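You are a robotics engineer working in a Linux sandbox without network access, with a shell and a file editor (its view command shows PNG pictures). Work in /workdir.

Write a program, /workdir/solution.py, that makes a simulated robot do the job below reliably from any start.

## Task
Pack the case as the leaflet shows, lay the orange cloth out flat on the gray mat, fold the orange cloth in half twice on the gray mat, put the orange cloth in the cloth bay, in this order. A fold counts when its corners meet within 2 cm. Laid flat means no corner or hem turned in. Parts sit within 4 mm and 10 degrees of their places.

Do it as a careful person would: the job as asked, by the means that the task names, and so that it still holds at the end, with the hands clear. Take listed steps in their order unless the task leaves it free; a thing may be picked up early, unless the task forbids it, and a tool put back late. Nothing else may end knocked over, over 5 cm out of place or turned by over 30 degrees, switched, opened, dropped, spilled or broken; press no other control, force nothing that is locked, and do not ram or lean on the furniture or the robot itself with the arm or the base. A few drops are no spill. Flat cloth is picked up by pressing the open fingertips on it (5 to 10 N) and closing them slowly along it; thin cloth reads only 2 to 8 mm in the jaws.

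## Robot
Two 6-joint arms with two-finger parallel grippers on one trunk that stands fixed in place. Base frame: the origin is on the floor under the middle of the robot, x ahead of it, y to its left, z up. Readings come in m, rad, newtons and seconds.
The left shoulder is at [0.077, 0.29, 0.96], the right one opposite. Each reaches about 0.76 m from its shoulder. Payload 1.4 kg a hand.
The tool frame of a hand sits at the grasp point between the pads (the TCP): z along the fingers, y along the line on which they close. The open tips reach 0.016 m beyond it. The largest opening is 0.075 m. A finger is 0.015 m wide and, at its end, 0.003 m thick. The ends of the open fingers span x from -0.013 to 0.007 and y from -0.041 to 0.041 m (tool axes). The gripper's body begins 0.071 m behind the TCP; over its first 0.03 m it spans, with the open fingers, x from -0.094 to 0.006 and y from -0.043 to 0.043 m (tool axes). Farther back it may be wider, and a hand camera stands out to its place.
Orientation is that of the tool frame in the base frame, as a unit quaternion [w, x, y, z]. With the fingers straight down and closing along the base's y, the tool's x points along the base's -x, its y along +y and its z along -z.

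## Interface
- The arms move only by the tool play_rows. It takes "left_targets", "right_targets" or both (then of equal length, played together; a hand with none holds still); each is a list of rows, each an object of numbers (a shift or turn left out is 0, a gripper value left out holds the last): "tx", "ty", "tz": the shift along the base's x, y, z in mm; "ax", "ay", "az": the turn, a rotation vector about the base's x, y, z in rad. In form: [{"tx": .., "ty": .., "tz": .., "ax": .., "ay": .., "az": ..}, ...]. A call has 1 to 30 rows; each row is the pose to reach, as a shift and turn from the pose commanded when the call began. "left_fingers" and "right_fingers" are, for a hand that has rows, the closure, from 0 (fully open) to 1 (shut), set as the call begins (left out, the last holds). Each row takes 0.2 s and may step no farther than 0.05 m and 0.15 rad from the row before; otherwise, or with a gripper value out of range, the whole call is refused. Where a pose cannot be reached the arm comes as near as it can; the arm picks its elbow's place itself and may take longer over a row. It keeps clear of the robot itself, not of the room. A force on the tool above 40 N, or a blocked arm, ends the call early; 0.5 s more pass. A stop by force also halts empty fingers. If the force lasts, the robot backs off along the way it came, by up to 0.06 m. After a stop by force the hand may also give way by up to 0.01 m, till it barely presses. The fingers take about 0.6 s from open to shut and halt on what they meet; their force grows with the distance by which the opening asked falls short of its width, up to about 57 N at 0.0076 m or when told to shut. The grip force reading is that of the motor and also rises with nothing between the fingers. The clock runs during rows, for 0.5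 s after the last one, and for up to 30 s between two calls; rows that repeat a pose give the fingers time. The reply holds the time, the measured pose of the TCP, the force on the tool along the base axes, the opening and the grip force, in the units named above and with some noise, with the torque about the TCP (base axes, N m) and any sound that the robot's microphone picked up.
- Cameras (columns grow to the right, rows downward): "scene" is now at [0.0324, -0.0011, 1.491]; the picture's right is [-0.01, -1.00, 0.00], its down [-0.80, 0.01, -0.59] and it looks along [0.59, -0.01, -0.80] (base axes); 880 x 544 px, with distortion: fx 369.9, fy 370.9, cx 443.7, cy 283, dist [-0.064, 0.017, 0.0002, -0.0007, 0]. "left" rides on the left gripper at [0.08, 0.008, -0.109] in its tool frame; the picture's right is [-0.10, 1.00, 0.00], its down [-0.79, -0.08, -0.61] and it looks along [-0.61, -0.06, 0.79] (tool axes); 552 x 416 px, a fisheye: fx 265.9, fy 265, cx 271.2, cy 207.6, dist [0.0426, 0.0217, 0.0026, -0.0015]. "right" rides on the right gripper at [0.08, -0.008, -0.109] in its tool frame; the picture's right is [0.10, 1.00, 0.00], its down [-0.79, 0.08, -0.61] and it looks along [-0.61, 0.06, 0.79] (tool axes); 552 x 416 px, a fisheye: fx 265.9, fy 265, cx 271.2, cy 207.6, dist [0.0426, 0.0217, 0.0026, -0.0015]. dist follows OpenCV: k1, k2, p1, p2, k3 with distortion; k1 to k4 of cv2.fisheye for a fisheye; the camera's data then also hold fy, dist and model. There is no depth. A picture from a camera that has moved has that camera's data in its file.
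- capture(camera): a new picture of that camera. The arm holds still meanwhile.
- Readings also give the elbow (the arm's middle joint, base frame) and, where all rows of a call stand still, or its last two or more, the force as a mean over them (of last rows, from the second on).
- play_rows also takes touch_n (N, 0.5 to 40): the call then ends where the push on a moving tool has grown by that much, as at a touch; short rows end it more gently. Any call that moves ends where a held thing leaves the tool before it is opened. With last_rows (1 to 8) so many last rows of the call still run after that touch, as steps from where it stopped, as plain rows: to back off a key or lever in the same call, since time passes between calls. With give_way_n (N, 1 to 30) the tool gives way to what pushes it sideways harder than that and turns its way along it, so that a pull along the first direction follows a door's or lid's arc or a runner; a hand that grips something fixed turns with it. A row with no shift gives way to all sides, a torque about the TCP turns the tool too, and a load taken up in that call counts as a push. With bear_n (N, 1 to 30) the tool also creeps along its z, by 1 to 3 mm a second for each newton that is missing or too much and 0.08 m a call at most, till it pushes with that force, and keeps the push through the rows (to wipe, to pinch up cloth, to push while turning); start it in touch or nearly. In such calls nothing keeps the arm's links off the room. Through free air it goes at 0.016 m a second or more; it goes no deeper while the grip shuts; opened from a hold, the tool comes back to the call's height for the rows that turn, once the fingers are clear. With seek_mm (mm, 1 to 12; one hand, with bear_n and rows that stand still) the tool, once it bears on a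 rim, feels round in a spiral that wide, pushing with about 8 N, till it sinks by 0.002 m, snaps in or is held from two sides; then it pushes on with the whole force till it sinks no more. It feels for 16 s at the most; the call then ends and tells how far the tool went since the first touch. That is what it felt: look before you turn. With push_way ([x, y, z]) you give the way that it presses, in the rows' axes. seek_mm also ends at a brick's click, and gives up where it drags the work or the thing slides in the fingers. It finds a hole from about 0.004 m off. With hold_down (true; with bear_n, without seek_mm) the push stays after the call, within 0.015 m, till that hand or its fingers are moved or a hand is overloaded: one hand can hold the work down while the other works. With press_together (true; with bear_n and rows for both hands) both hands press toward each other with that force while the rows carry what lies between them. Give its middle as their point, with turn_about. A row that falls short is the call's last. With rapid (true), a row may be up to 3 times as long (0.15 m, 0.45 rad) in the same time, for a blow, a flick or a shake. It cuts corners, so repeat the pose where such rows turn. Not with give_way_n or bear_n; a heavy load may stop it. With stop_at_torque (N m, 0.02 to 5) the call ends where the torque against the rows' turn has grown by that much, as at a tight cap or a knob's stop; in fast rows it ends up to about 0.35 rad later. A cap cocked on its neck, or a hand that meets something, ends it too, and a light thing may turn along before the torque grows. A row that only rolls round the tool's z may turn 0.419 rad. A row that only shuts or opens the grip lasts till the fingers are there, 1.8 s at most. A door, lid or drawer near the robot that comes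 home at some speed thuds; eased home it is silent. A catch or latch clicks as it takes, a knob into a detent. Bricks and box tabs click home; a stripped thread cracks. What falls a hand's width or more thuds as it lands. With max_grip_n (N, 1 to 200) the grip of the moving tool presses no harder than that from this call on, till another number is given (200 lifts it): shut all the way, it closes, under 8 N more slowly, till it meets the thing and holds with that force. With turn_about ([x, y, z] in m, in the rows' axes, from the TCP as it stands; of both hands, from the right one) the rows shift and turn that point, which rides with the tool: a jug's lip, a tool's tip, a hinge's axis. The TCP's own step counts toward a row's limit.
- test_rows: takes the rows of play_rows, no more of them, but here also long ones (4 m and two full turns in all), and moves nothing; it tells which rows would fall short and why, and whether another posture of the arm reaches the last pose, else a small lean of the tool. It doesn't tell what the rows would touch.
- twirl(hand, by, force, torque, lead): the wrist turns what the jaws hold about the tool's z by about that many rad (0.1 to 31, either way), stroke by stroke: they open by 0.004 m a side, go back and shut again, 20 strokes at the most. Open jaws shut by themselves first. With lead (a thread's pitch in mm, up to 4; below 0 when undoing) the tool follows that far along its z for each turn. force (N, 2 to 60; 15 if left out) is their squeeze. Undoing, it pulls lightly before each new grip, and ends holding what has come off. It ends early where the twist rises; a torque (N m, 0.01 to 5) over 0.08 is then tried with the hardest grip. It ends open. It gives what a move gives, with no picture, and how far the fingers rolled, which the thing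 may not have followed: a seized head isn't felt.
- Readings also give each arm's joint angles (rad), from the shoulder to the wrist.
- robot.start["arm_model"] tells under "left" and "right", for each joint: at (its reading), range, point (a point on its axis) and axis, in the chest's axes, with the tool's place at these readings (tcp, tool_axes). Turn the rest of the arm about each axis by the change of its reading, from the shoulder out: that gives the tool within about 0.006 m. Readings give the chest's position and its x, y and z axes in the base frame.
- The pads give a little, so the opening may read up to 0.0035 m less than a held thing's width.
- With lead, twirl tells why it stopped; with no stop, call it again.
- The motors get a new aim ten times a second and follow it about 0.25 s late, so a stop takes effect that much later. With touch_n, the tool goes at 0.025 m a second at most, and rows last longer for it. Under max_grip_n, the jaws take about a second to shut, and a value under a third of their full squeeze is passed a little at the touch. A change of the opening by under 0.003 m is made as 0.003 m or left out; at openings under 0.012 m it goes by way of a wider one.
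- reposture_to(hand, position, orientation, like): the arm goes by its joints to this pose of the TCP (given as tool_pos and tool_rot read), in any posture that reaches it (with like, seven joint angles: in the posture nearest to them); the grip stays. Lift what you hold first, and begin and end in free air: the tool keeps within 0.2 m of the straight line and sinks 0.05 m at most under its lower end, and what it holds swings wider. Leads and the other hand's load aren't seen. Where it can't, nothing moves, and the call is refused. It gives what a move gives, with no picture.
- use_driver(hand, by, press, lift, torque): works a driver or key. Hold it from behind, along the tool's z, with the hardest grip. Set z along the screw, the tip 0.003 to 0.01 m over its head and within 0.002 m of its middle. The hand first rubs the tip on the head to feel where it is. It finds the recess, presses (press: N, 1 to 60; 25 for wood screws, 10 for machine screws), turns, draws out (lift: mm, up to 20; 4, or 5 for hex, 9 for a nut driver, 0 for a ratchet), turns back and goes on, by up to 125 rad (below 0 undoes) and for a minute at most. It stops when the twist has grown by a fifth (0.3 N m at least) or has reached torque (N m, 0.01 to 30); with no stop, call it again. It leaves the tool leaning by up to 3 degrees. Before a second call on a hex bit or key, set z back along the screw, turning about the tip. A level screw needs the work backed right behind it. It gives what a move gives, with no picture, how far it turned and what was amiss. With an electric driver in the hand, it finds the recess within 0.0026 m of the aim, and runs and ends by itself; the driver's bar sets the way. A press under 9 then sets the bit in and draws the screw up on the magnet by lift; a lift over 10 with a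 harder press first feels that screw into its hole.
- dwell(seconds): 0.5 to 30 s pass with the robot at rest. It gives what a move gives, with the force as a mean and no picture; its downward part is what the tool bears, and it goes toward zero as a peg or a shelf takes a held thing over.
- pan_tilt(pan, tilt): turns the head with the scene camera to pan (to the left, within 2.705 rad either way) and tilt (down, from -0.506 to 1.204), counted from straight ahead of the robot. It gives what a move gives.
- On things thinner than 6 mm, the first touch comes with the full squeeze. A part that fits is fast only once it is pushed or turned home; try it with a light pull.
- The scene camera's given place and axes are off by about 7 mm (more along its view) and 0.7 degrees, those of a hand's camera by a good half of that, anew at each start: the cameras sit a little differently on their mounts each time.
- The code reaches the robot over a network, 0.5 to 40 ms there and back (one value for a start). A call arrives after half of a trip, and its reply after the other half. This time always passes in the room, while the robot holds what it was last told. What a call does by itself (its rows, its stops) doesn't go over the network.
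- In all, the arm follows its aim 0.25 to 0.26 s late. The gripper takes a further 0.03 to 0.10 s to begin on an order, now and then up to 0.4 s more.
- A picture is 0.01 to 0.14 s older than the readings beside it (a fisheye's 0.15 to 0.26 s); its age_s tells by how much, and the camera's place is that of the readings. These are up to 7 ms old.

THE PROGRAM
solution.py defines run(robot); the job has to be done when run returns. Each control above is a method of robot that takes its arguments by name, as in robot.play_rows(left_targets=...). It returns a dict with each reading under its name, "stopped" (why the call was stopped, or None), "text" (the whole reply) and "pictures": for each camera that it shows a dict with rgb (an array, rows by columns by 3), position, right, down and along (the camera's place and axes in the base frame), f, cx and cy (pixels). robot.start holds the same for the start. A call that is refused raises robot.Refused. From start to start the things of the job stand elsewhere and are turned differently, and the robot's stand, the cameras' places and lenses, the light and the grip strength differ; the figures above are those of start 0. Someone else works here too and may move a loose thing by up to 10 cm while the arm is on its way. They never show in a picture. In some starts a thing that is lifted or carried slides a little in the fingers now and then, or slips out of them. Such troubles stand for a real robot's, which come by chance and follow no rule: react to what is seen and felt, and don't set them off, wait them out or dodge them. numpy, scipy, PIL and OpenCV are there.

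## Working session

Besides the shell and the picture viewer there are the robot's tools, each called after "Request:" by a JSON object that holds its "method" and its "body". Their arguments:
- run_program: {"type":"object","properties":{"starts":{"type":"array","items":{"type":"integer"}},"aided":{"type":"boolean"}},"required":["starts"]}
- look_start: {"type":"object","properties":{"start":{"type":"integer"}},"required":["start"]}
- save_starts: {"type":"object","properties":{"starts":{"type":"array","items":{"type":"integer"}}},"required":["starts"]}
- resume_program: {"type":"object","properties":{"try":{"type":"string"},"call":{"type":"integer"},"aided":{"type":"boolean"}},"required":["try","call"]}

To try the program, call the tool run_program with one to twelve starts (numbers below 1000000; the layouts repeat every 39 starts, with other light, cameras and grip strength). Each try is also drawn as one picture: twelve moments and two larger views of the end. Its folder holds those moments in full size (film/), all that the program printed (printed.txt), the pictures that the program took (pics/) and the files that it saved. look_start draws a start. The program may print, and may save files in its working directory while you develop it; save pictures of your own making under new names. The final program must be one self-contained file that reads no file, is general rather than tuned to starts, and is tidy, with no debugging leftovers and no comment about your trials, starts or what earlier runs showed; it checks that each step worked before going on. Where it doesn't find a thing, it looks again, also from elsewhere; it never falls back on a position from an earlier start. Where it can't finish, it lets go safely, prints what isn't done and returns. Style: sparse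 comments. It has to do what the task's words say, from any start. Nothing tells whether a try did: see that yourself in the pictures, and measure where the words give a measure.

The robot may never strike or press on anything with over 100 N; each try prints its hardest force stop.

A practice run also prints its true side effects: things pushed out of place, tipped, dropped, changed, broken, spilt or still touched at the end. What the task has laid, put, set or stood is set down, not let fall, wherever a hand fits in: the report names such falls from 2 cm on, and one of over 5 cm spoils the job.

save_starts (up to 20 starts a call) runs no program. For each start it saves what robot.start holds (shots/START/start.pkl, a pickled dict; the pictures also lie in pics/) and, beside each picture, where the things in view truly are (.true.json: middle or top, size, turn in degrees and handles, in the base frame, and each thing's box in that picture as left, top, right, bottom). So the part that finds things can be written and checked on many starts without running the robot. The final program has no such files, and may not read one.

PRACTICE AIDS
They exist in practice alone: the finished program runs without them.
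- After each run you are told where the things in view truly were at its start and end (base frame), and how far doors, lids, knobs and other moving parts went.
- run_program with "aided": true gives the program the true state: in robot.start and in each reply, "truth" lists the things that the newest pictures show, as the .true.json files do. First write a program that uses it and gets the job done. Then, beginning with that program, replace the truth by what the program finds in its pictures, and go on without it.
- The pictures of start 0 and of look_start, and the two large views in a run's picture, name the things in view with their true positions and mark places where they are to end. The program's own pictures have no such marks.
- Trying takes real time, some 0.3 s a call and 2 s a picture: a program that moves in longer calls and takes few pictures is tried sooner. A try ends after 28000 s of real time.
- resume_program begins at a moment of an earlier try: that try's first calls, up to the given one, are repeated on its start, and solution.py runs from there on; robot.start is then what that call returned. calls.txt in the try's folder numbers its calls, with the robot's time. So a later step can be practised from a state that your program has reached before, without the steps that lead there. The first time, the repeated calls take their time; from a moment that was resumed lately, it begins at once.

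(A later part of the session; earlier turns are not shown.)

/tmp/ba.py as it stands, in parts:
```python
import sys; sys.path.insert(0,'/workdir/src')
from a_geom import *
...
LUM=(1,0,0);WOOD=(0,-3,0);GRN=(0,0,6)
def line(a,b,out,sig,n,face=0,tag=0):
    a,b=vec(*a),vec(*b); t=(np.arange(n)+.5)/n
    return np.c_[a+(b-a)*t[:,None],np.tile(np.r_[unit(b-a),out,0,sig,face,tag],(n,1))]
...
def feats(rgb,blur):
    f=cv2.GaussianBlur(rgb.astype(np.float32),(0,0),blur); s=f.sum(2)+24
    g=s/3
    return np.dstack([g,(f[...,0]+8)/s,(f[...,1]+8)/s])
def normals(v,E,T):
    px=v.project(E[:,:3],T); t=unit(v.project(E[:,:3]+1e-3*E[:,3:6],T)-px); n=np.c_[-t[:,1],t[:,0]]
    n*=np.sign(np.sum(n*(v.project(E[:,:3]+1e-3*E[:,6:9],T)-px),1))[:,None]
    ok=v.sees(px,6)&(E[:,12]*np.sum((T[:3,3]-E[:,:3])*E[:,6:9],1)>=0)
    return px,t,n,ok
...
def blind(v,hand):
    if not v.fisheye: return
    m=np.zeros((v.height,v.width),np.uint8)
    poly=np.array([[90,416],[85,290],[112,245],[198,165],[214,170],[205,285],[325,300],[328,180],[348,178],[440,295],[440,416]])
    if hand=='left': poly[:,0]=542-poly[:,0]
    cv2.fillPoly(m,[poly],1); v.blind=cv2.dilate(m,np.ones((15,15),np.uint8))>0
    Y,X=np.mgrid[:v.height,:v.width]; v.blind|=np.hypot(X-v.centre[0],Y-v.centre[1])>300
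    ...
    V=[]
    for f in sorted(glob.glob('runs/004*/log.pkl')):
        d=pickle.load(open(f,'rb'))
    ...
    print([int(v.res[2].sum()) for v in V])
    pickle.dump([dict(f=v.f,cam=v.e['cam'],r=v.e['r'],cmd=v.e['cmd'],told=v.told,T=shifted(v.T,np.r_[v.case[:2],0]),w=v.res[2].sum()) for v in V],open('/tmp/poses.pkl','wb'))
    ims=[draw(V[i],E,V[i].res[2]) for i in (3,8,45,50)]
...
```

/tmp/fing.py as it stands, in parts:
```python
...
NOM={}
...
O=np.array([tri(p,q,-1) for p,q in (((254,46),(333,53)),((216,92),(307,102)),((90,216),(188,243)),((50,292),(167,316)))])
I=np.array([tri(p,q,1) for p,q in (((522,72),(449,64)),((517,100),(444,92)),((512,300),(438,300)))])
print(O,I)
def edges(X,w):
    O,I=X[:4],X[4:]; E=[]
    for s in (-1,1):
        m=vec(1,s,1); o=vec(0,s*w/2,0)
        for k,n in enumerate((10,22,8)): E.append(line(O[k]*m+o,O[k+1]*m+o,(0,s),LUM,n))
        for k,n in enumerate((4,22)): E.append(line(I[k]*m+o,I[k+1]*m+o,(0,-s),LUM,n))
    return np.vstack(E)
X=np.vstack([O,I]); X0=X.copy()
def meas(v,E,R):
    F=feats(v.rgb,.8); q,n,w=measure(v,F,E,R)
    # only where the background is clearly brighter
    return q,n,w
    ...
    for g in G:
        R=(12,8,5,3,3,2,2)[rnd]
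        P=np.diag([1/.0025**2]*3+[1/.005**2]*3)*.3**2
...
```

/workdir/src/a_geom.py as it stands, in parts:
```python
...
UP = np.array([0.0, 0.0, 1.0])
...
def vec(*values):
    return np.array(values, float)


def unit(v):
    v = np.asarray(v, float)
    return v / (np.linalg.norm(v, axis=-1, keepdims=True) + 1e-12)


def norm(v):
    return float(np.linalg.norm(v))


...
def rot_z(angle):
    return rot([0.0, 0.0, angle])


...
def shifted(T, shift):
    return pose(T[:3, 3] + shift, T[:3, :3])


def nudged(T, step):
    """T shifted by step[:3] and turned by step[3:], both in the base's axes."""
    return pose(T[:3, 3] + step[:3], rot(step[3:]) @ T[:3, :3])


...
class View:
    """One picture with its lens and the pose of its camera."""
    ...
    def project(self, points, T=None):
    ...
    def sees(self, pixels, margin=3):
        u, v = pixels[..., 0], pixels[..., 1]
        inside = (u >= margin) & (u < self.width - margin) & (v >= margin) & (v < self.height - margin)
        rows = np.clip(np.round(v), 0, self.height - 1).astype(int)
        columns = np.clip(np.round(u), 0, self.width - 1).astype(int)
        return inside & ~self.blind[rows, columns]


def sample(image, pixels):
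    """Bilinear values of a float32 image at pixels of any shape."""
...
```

View /workdir/v/a.png

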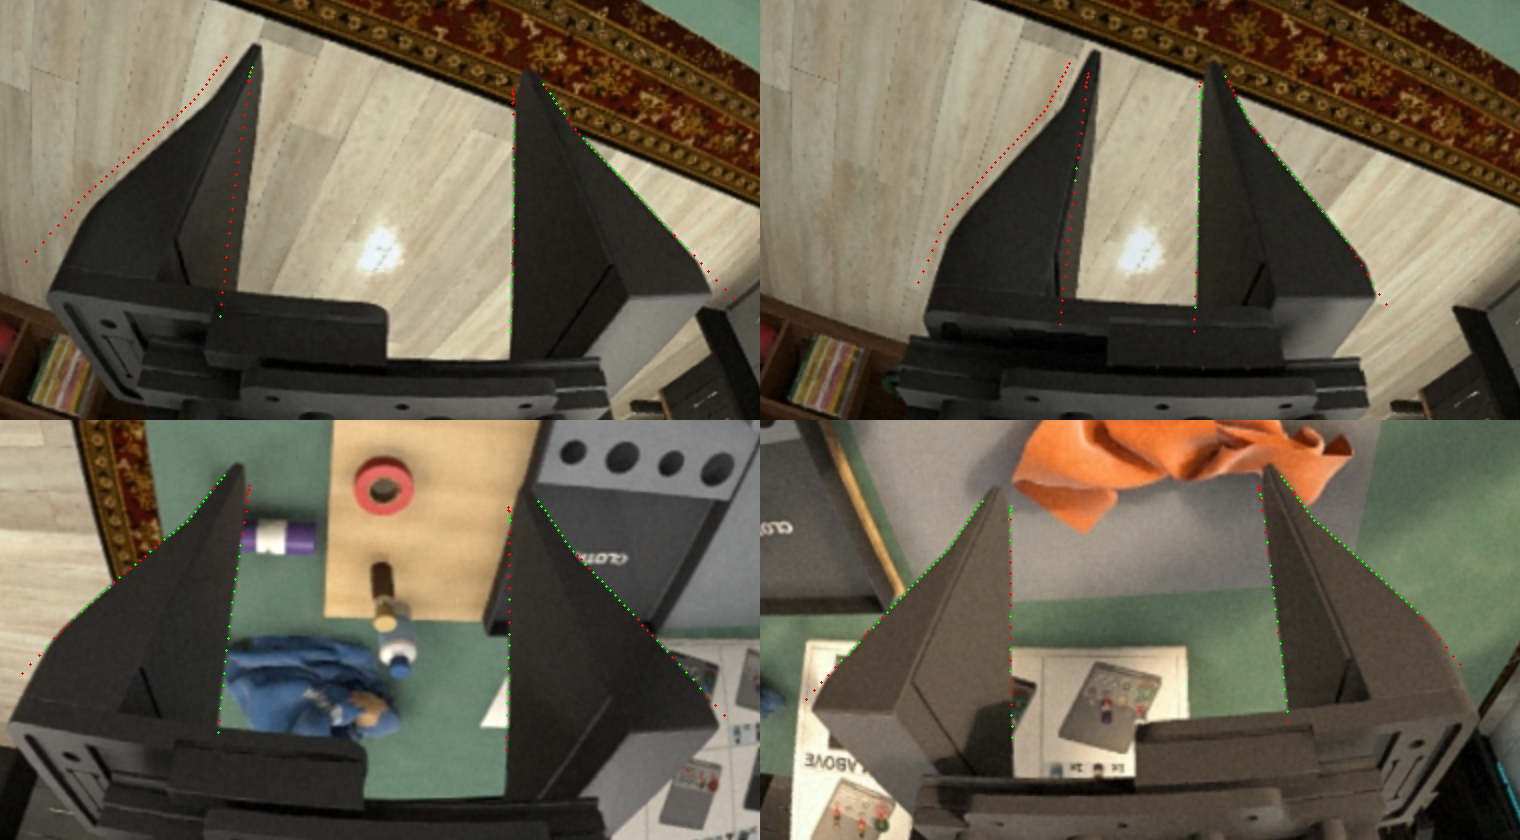

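```bash
cd /workdir; python3 - <<'E'
s=open('/tmp/fing.py').read()
s=s.replace("print(O,I)","""O=np.array([[0.003,0.003,0.015],[0.004,0.0075,-0.008],[0.002,0.023,-0.043],[0.004,0.022,-0.064]]); I=np.array([[-0.004,0.0005,0.017],[-0.009,0.0,0.016],[-0.052,0.002,-0.028]])
obs=[(a,-1,[(253,47),(216,92),(90,216),(50,292),(261,47),(262,80),(238,285)]),(b,-1,[(332,54),(307,102),(188,243),(167,316),(340,54),(337,90),(318,295)]),
 (a,1,[(533,71),(560,118),(690,245),(709,292),(523,71),(517,100),(512,310)]),(b,1,[(460,64),(483,112),(602,252),(615,296),(449,63),(444,92),(438,300)])]
Xi=np.vstack([O,I])
def f(p):
    T=nudged(NOM['right'],p[:6]); X=p[6:].reshape(7,3)
    return np.r_[np.concatenate([(v.project(X*[1,s,1]+[0,s*v.w/2,0],T)-(np.array(P)/2+[80,150])).ravel() for v,s,P in obs]),p[:3]/.003,p[3:6]/.005,(X-Xi).ravel()/.004]
p=optimize.least_squares(f,np.r_[np.zeros(6),Xi.ravel()],loss='soft_l1').x; print(p[:6],p[6:].reshape(7,3)); O,I=p[6:].reshape(7,3)[:4],p[6:].reshape(7,3)[4:]
""")
s=s.replace("    return np.vstack(E)","        E.append(line(O[0]*m+o,I[0]*m+o,(-1,0),LUM,2)); E[-1][:,3:9]=(0,1,0,0,0,1)\n    return np.vstack(E)")
s=s.replace("def meas(v,E,R):","""def coarse2(g,X):
    sh=np.array(list(itertools.product(np.arange(-.008,.0081,.001),repeat=3))); tot=-np.sum(sh**2,1)/.003**2*.3
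    for v in g:
        if v.w<.02: continue
        E=edges(X,v.w); F=feats(v.rgb,1.5); F[...,0]=np.log(F[...,0]); F[...,1:]*=3
        gx,gy=cv2.Sobel(F,-1,1,0)/8,cv2.Sobel(F,-1,0,1)/8; v.T=NOM[v.h].copy()
        px,t,n,ok=normals(v,E,v.T); P=v.project(E[None,:,:3]-sh[:,None])
        tot+=np.tanh(np.linalg.norm(sample(gx,P)*n[:,:1]+sample(gy,P)*n[:,1:],axis=-1)/.06).sum(1)
    for v in g: v.T=shifted(NOM[v.h],sh[np.argmax(tot)])
def meas(v,E,R):""")
s=s.replace("R=(12,8,5,3,3,2,2)[rnd]","R=(4,3,4,3,3,2,2)[rnd]\n        if rnd in (0,2): coarse2(g,X)")
open('/tmp/fing.py','w').write(s)
E
python3 /tmp/fing.py
```

```text
left [[-0.09726, -0.78682, -0.60947, 0.08024], [0.99526, -0.07687, -0.05959, 0.00771], [4e-05, -0.61237, 0.79057, -0.10927], [0.0, 0.0, 0.0, 1.0]] [0.0007 0.0008 0.0002 0.0009 0.001  0.001 ]
right [[0.0975, -0.78686, -0.60938, 0.08015], [0.99524, 0.07714, 0.05963, -0.00784], [9e-05, -0.61229, 0.79064, -0.11023], [0.0, 0.0, 0.0, 1.0]] [0.0003 0.0002 0.0002 0.0011 0.0013 0.0013]
[ 0.0002 -0.0038 -0.0007 -0.006  -0.0006  0.0025] [[ 0.0034  0.0027  0.0149]
 [ 0.001   0.0075 -0.0039]
 [ 0.0013  0.0258 -0.0485]
 [-0.0027  0.0267 -0.0634]
 [ 0.0017  0.0006  0.0177]
 [-0.0081  0.0006  0.0159]
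 [-0.0502  0.0023 -0.0275]]
[71.2923  0.4135] [-1.2702  0.2671  0.9287 -0.6531 -8.4918  0.4427] [3.4363 2.8117 3.7628 4.8071 4.134  4.2821]
[52.851   0.3194] [-0.9821  0.0603 -0.7249 -1.3194  5.7916 -0.5831] [3.5915 2.8612 3.737  6.1265 5.2279 4.861 ]
[97.0695  0.2419] [ 0.4658  0.0878  0.4457 -1.1674 -4.0817 -0.4765] [3.2601 2.5894 3.8386 4.9538 4.2992 4.1261]
[93.2872  0.1918] [-0.0783  0.1041  0.0073 -1.012  -0.3697 -0.4965] [3.267  2.6903 3.8528 4.684  4.2939 3.8944]
[94.0042  0.188 ] [-0.1771  0.0843  0.0112 -1.0737  0.146  -0.6089] [3.2691 2.6815 3.8449 4.6287 4.3084 3.9782]
[84.3452  0.1458] [-0.1415  0.0621  0.0369 -1.1705 -0.0013 -0.7182] [3.2818 2.6213 3.8342 4.4705 4.1802 3.5654]
[84.6985  0.145 ] [-0.1453  0.074   0.0635 -1.1489  0.0061 -0.6494] [3.2894 2.6277 3.8305 4.4738 4.1522 3.5424]
[[0.00534, 0.00276, 0.01536], [0.00539, 0.00757, -0.01164], [0.00592, 0.02309, -0.05039], [0.00389, 0.02462, -0.06494], [0.00432, 0.00041, 0.01653], [-0.00778, -0.00024, 0.01346], [-0.0466, 0.00189, -0.03032]]
[52, 64, 55, 95, 88, 86, 100, 86, 99, 77, 96, 84, 78, 86, 66, 58, 96, 86, 96, 82, 68, 56, 101, 63, 92, 88, 103, 80, 85, 90, 98, 82, 94, 82, 66, 64, 95, 88, 90, 89, 97, 84, 98, 80, 96, 82, 86, 75, 82, 82, 92, 86, 102, 83, 96, 87, 96, 83, 97, 73, 95, 92, 85, 54, 93, 73, 74, 55, 92, 86, 96, 90, 91, 59, 95, 76, 95, 85, 93, 95, 92, 64, 93, 88]
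[[ 0.1088 -4.9187 -3.0799  1.6369 -0.2645 -7.7194]
 [ 2.5329 -3.0423 -1.8379  0.2679 -5.4988 -1.4692]]
```

View /workdir/v/a.png

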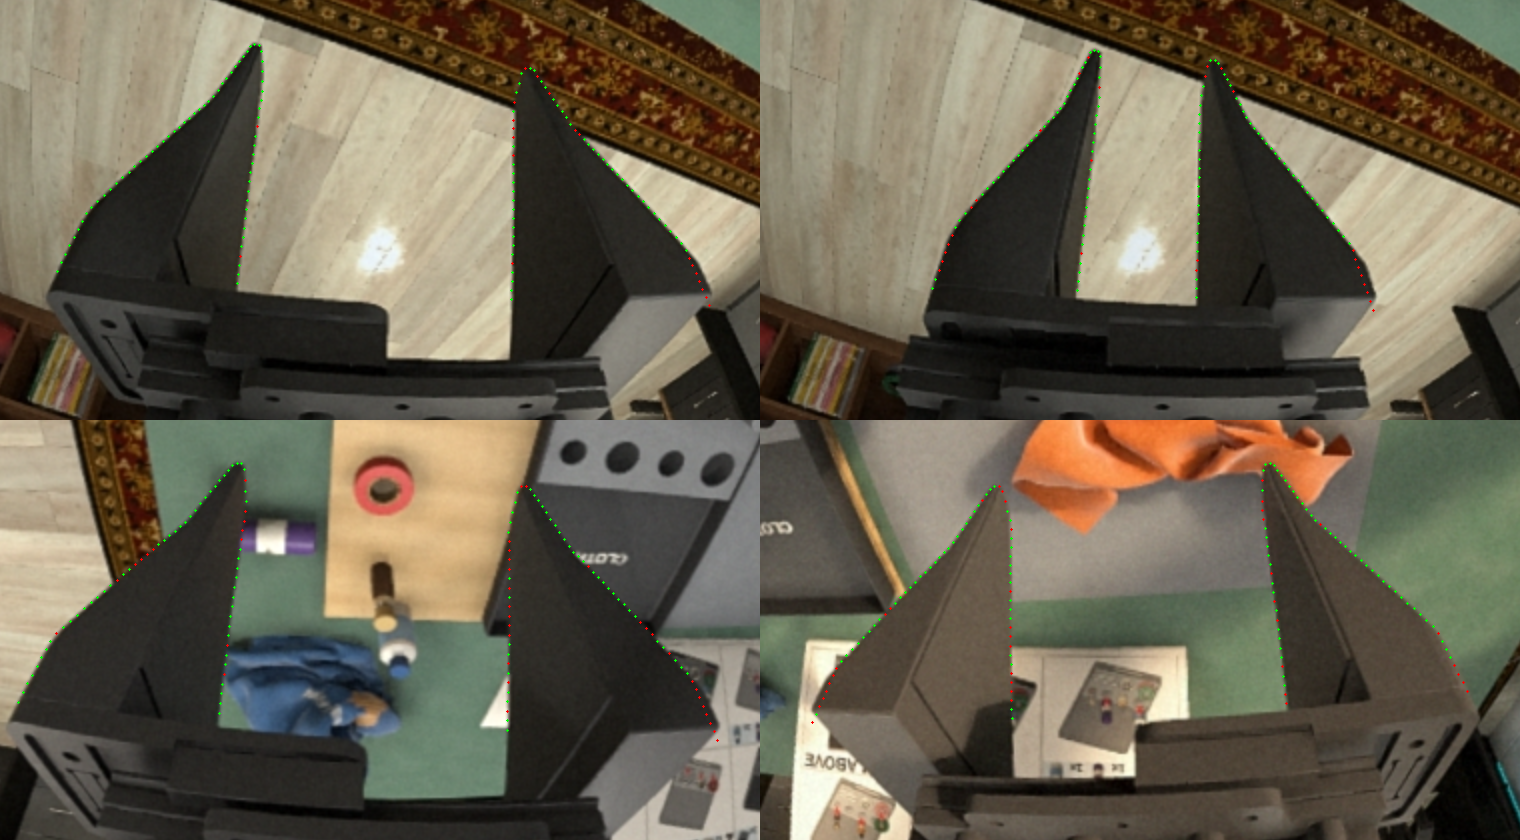

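```bash
cd /workdir; cat > /tmp/parts.py <<'E'
import sys; sys.path.insert(0,'/workdir/src'); sys.path.insert(0,'/tmp')
from ba import *
P=pickle.load(open('/tmp/poses.pkl','rb')); k=0; V=[]
for f in sorted(glob.glob('runs/004*/log.pkl')):
    d=pickle.load(open(f,'rb'))
    for e in d['log']:
        v=View(e['pic']); v.T=P[k]['T']; v.w=P[k]['w']; k+=1; blind(v,e['cam']); v.truth=d['start']['truth']
        if v.fisheye and v.w>50: V.append(v)
rows=[]
for name in ('head cleaner bottle','oil bottle','swab tube','head brush'):
    C=[]
    for v in V:
        t=[t for t in v.truth if t['name']==name]
        if not t or t[0]['tilt']>2: continue
        t=t[0]; b=vec(*t['centre'][:2],t['foot_top_z'][0]); px=v.project(np.array([b,b+UP*.08]))
        if v.sees(px,15).all(): C.append((norm(px[0]-px[1]),v,b))
    C.sort(key=lambda c:-c[0])
    for _,v,b in C[:4:2]:
        d=unit((v.eye-b)*[1,1,0]); s=np.cross(UP,d)
        Z,U=np.meshgrid(np.arange(.1,-.025,-.0002),np.arange(-.022,.022,.0002),indexing='ij')
        px=v.project(b+Z[...,None]*UP+U[...,None]*s).astype(np.float32)
        im=cv2.remap(v.rgb,px,None,cv2.INTER_CUBIC)[...,::-1].copy()
        for z in range(0,90,10):
            y=int((.1-z/1000)/.0002); cv2.line(im,(0,y),(15,y),(0,255,255)); cv2.line(im,(200,y),(220,y),(0,255,255)); cv2.putText(im,str(z),(0,y-2),0,.4,(0,255,255))
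        for u in range(-20,21,5): cv2.line(im,(110+u*5,0),(110+u*5,12),(0,255,255))
        e=v.eye-b; cv2.putText(im,f'{np.hypot(e[0],e[1]):.3f} {e[2]:.3f}',(30,620),0,.5,(0,0,255),2); rows.append(im)
cv2.imwrite('v/a.png',np.hstack(rows))
rows=[]
for name in ('splicing block','leader roll','splicing roll'):
    C=[]
    for v in V:
      for t in v.truth:
        if t['name']!=name: continue
        b=vec(*t['centre'][:2],t['foot_top_z'][1]); px=v.project(np.array([b,b+UP*.02]))
        if v.sees(px,45).all(): C.append((norm(v.eye-b),v,b,t['yaw']))
    C.sort(key=lambda c:c[0])
    for _,v,b,yaw in C[:4:2]:
        X,Y=np.meshgrid(np.arange(-.04,.04,.0003),np.arange(-.04,.04,.0003),indexing='ij')
        px=v.project(b+np.stack([X,Y,0*X],-1)@rot_z(np.radians(yaw)).T).astype(np.float32)
        im=cv2.remap(v.rgb,px,None,cv2.INTER_CUBIC)[...,::-1].copy()
        for u in range(-40,41,10): cv2.line(im,(int(133+u/.3),0),(int(133+u/.3),12),(0,255,255))
        rows.append(im)
cv2.imwrite('v/b.png',np.hstack(rows))
E
python3 /tmp/parts.py; python3 -c "
import cv2,numpy as np,json
o=[]
for i in (7,11,14,28,31,33,3,12):
    b=[t for t in json.load(open(f'shots/{i}/pics/000_scene.true.json'))['things'] if t['name']=='case board'][0]['box']
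    o.append(cv2.resize(cv2.imread(f'shots/{i}/pics/000_scene.png')[b[1]-30:b[1]+150,b[2]-130:b[2]+70],None,fx=2,fy=2,interpolation=cv2.INTER_CUBIC))
cv2.imwrite('v/c.png',np.vstack([np.hstack(o[:4]),np.hstack(o[4:])]))"
```

```text
(no output)
```

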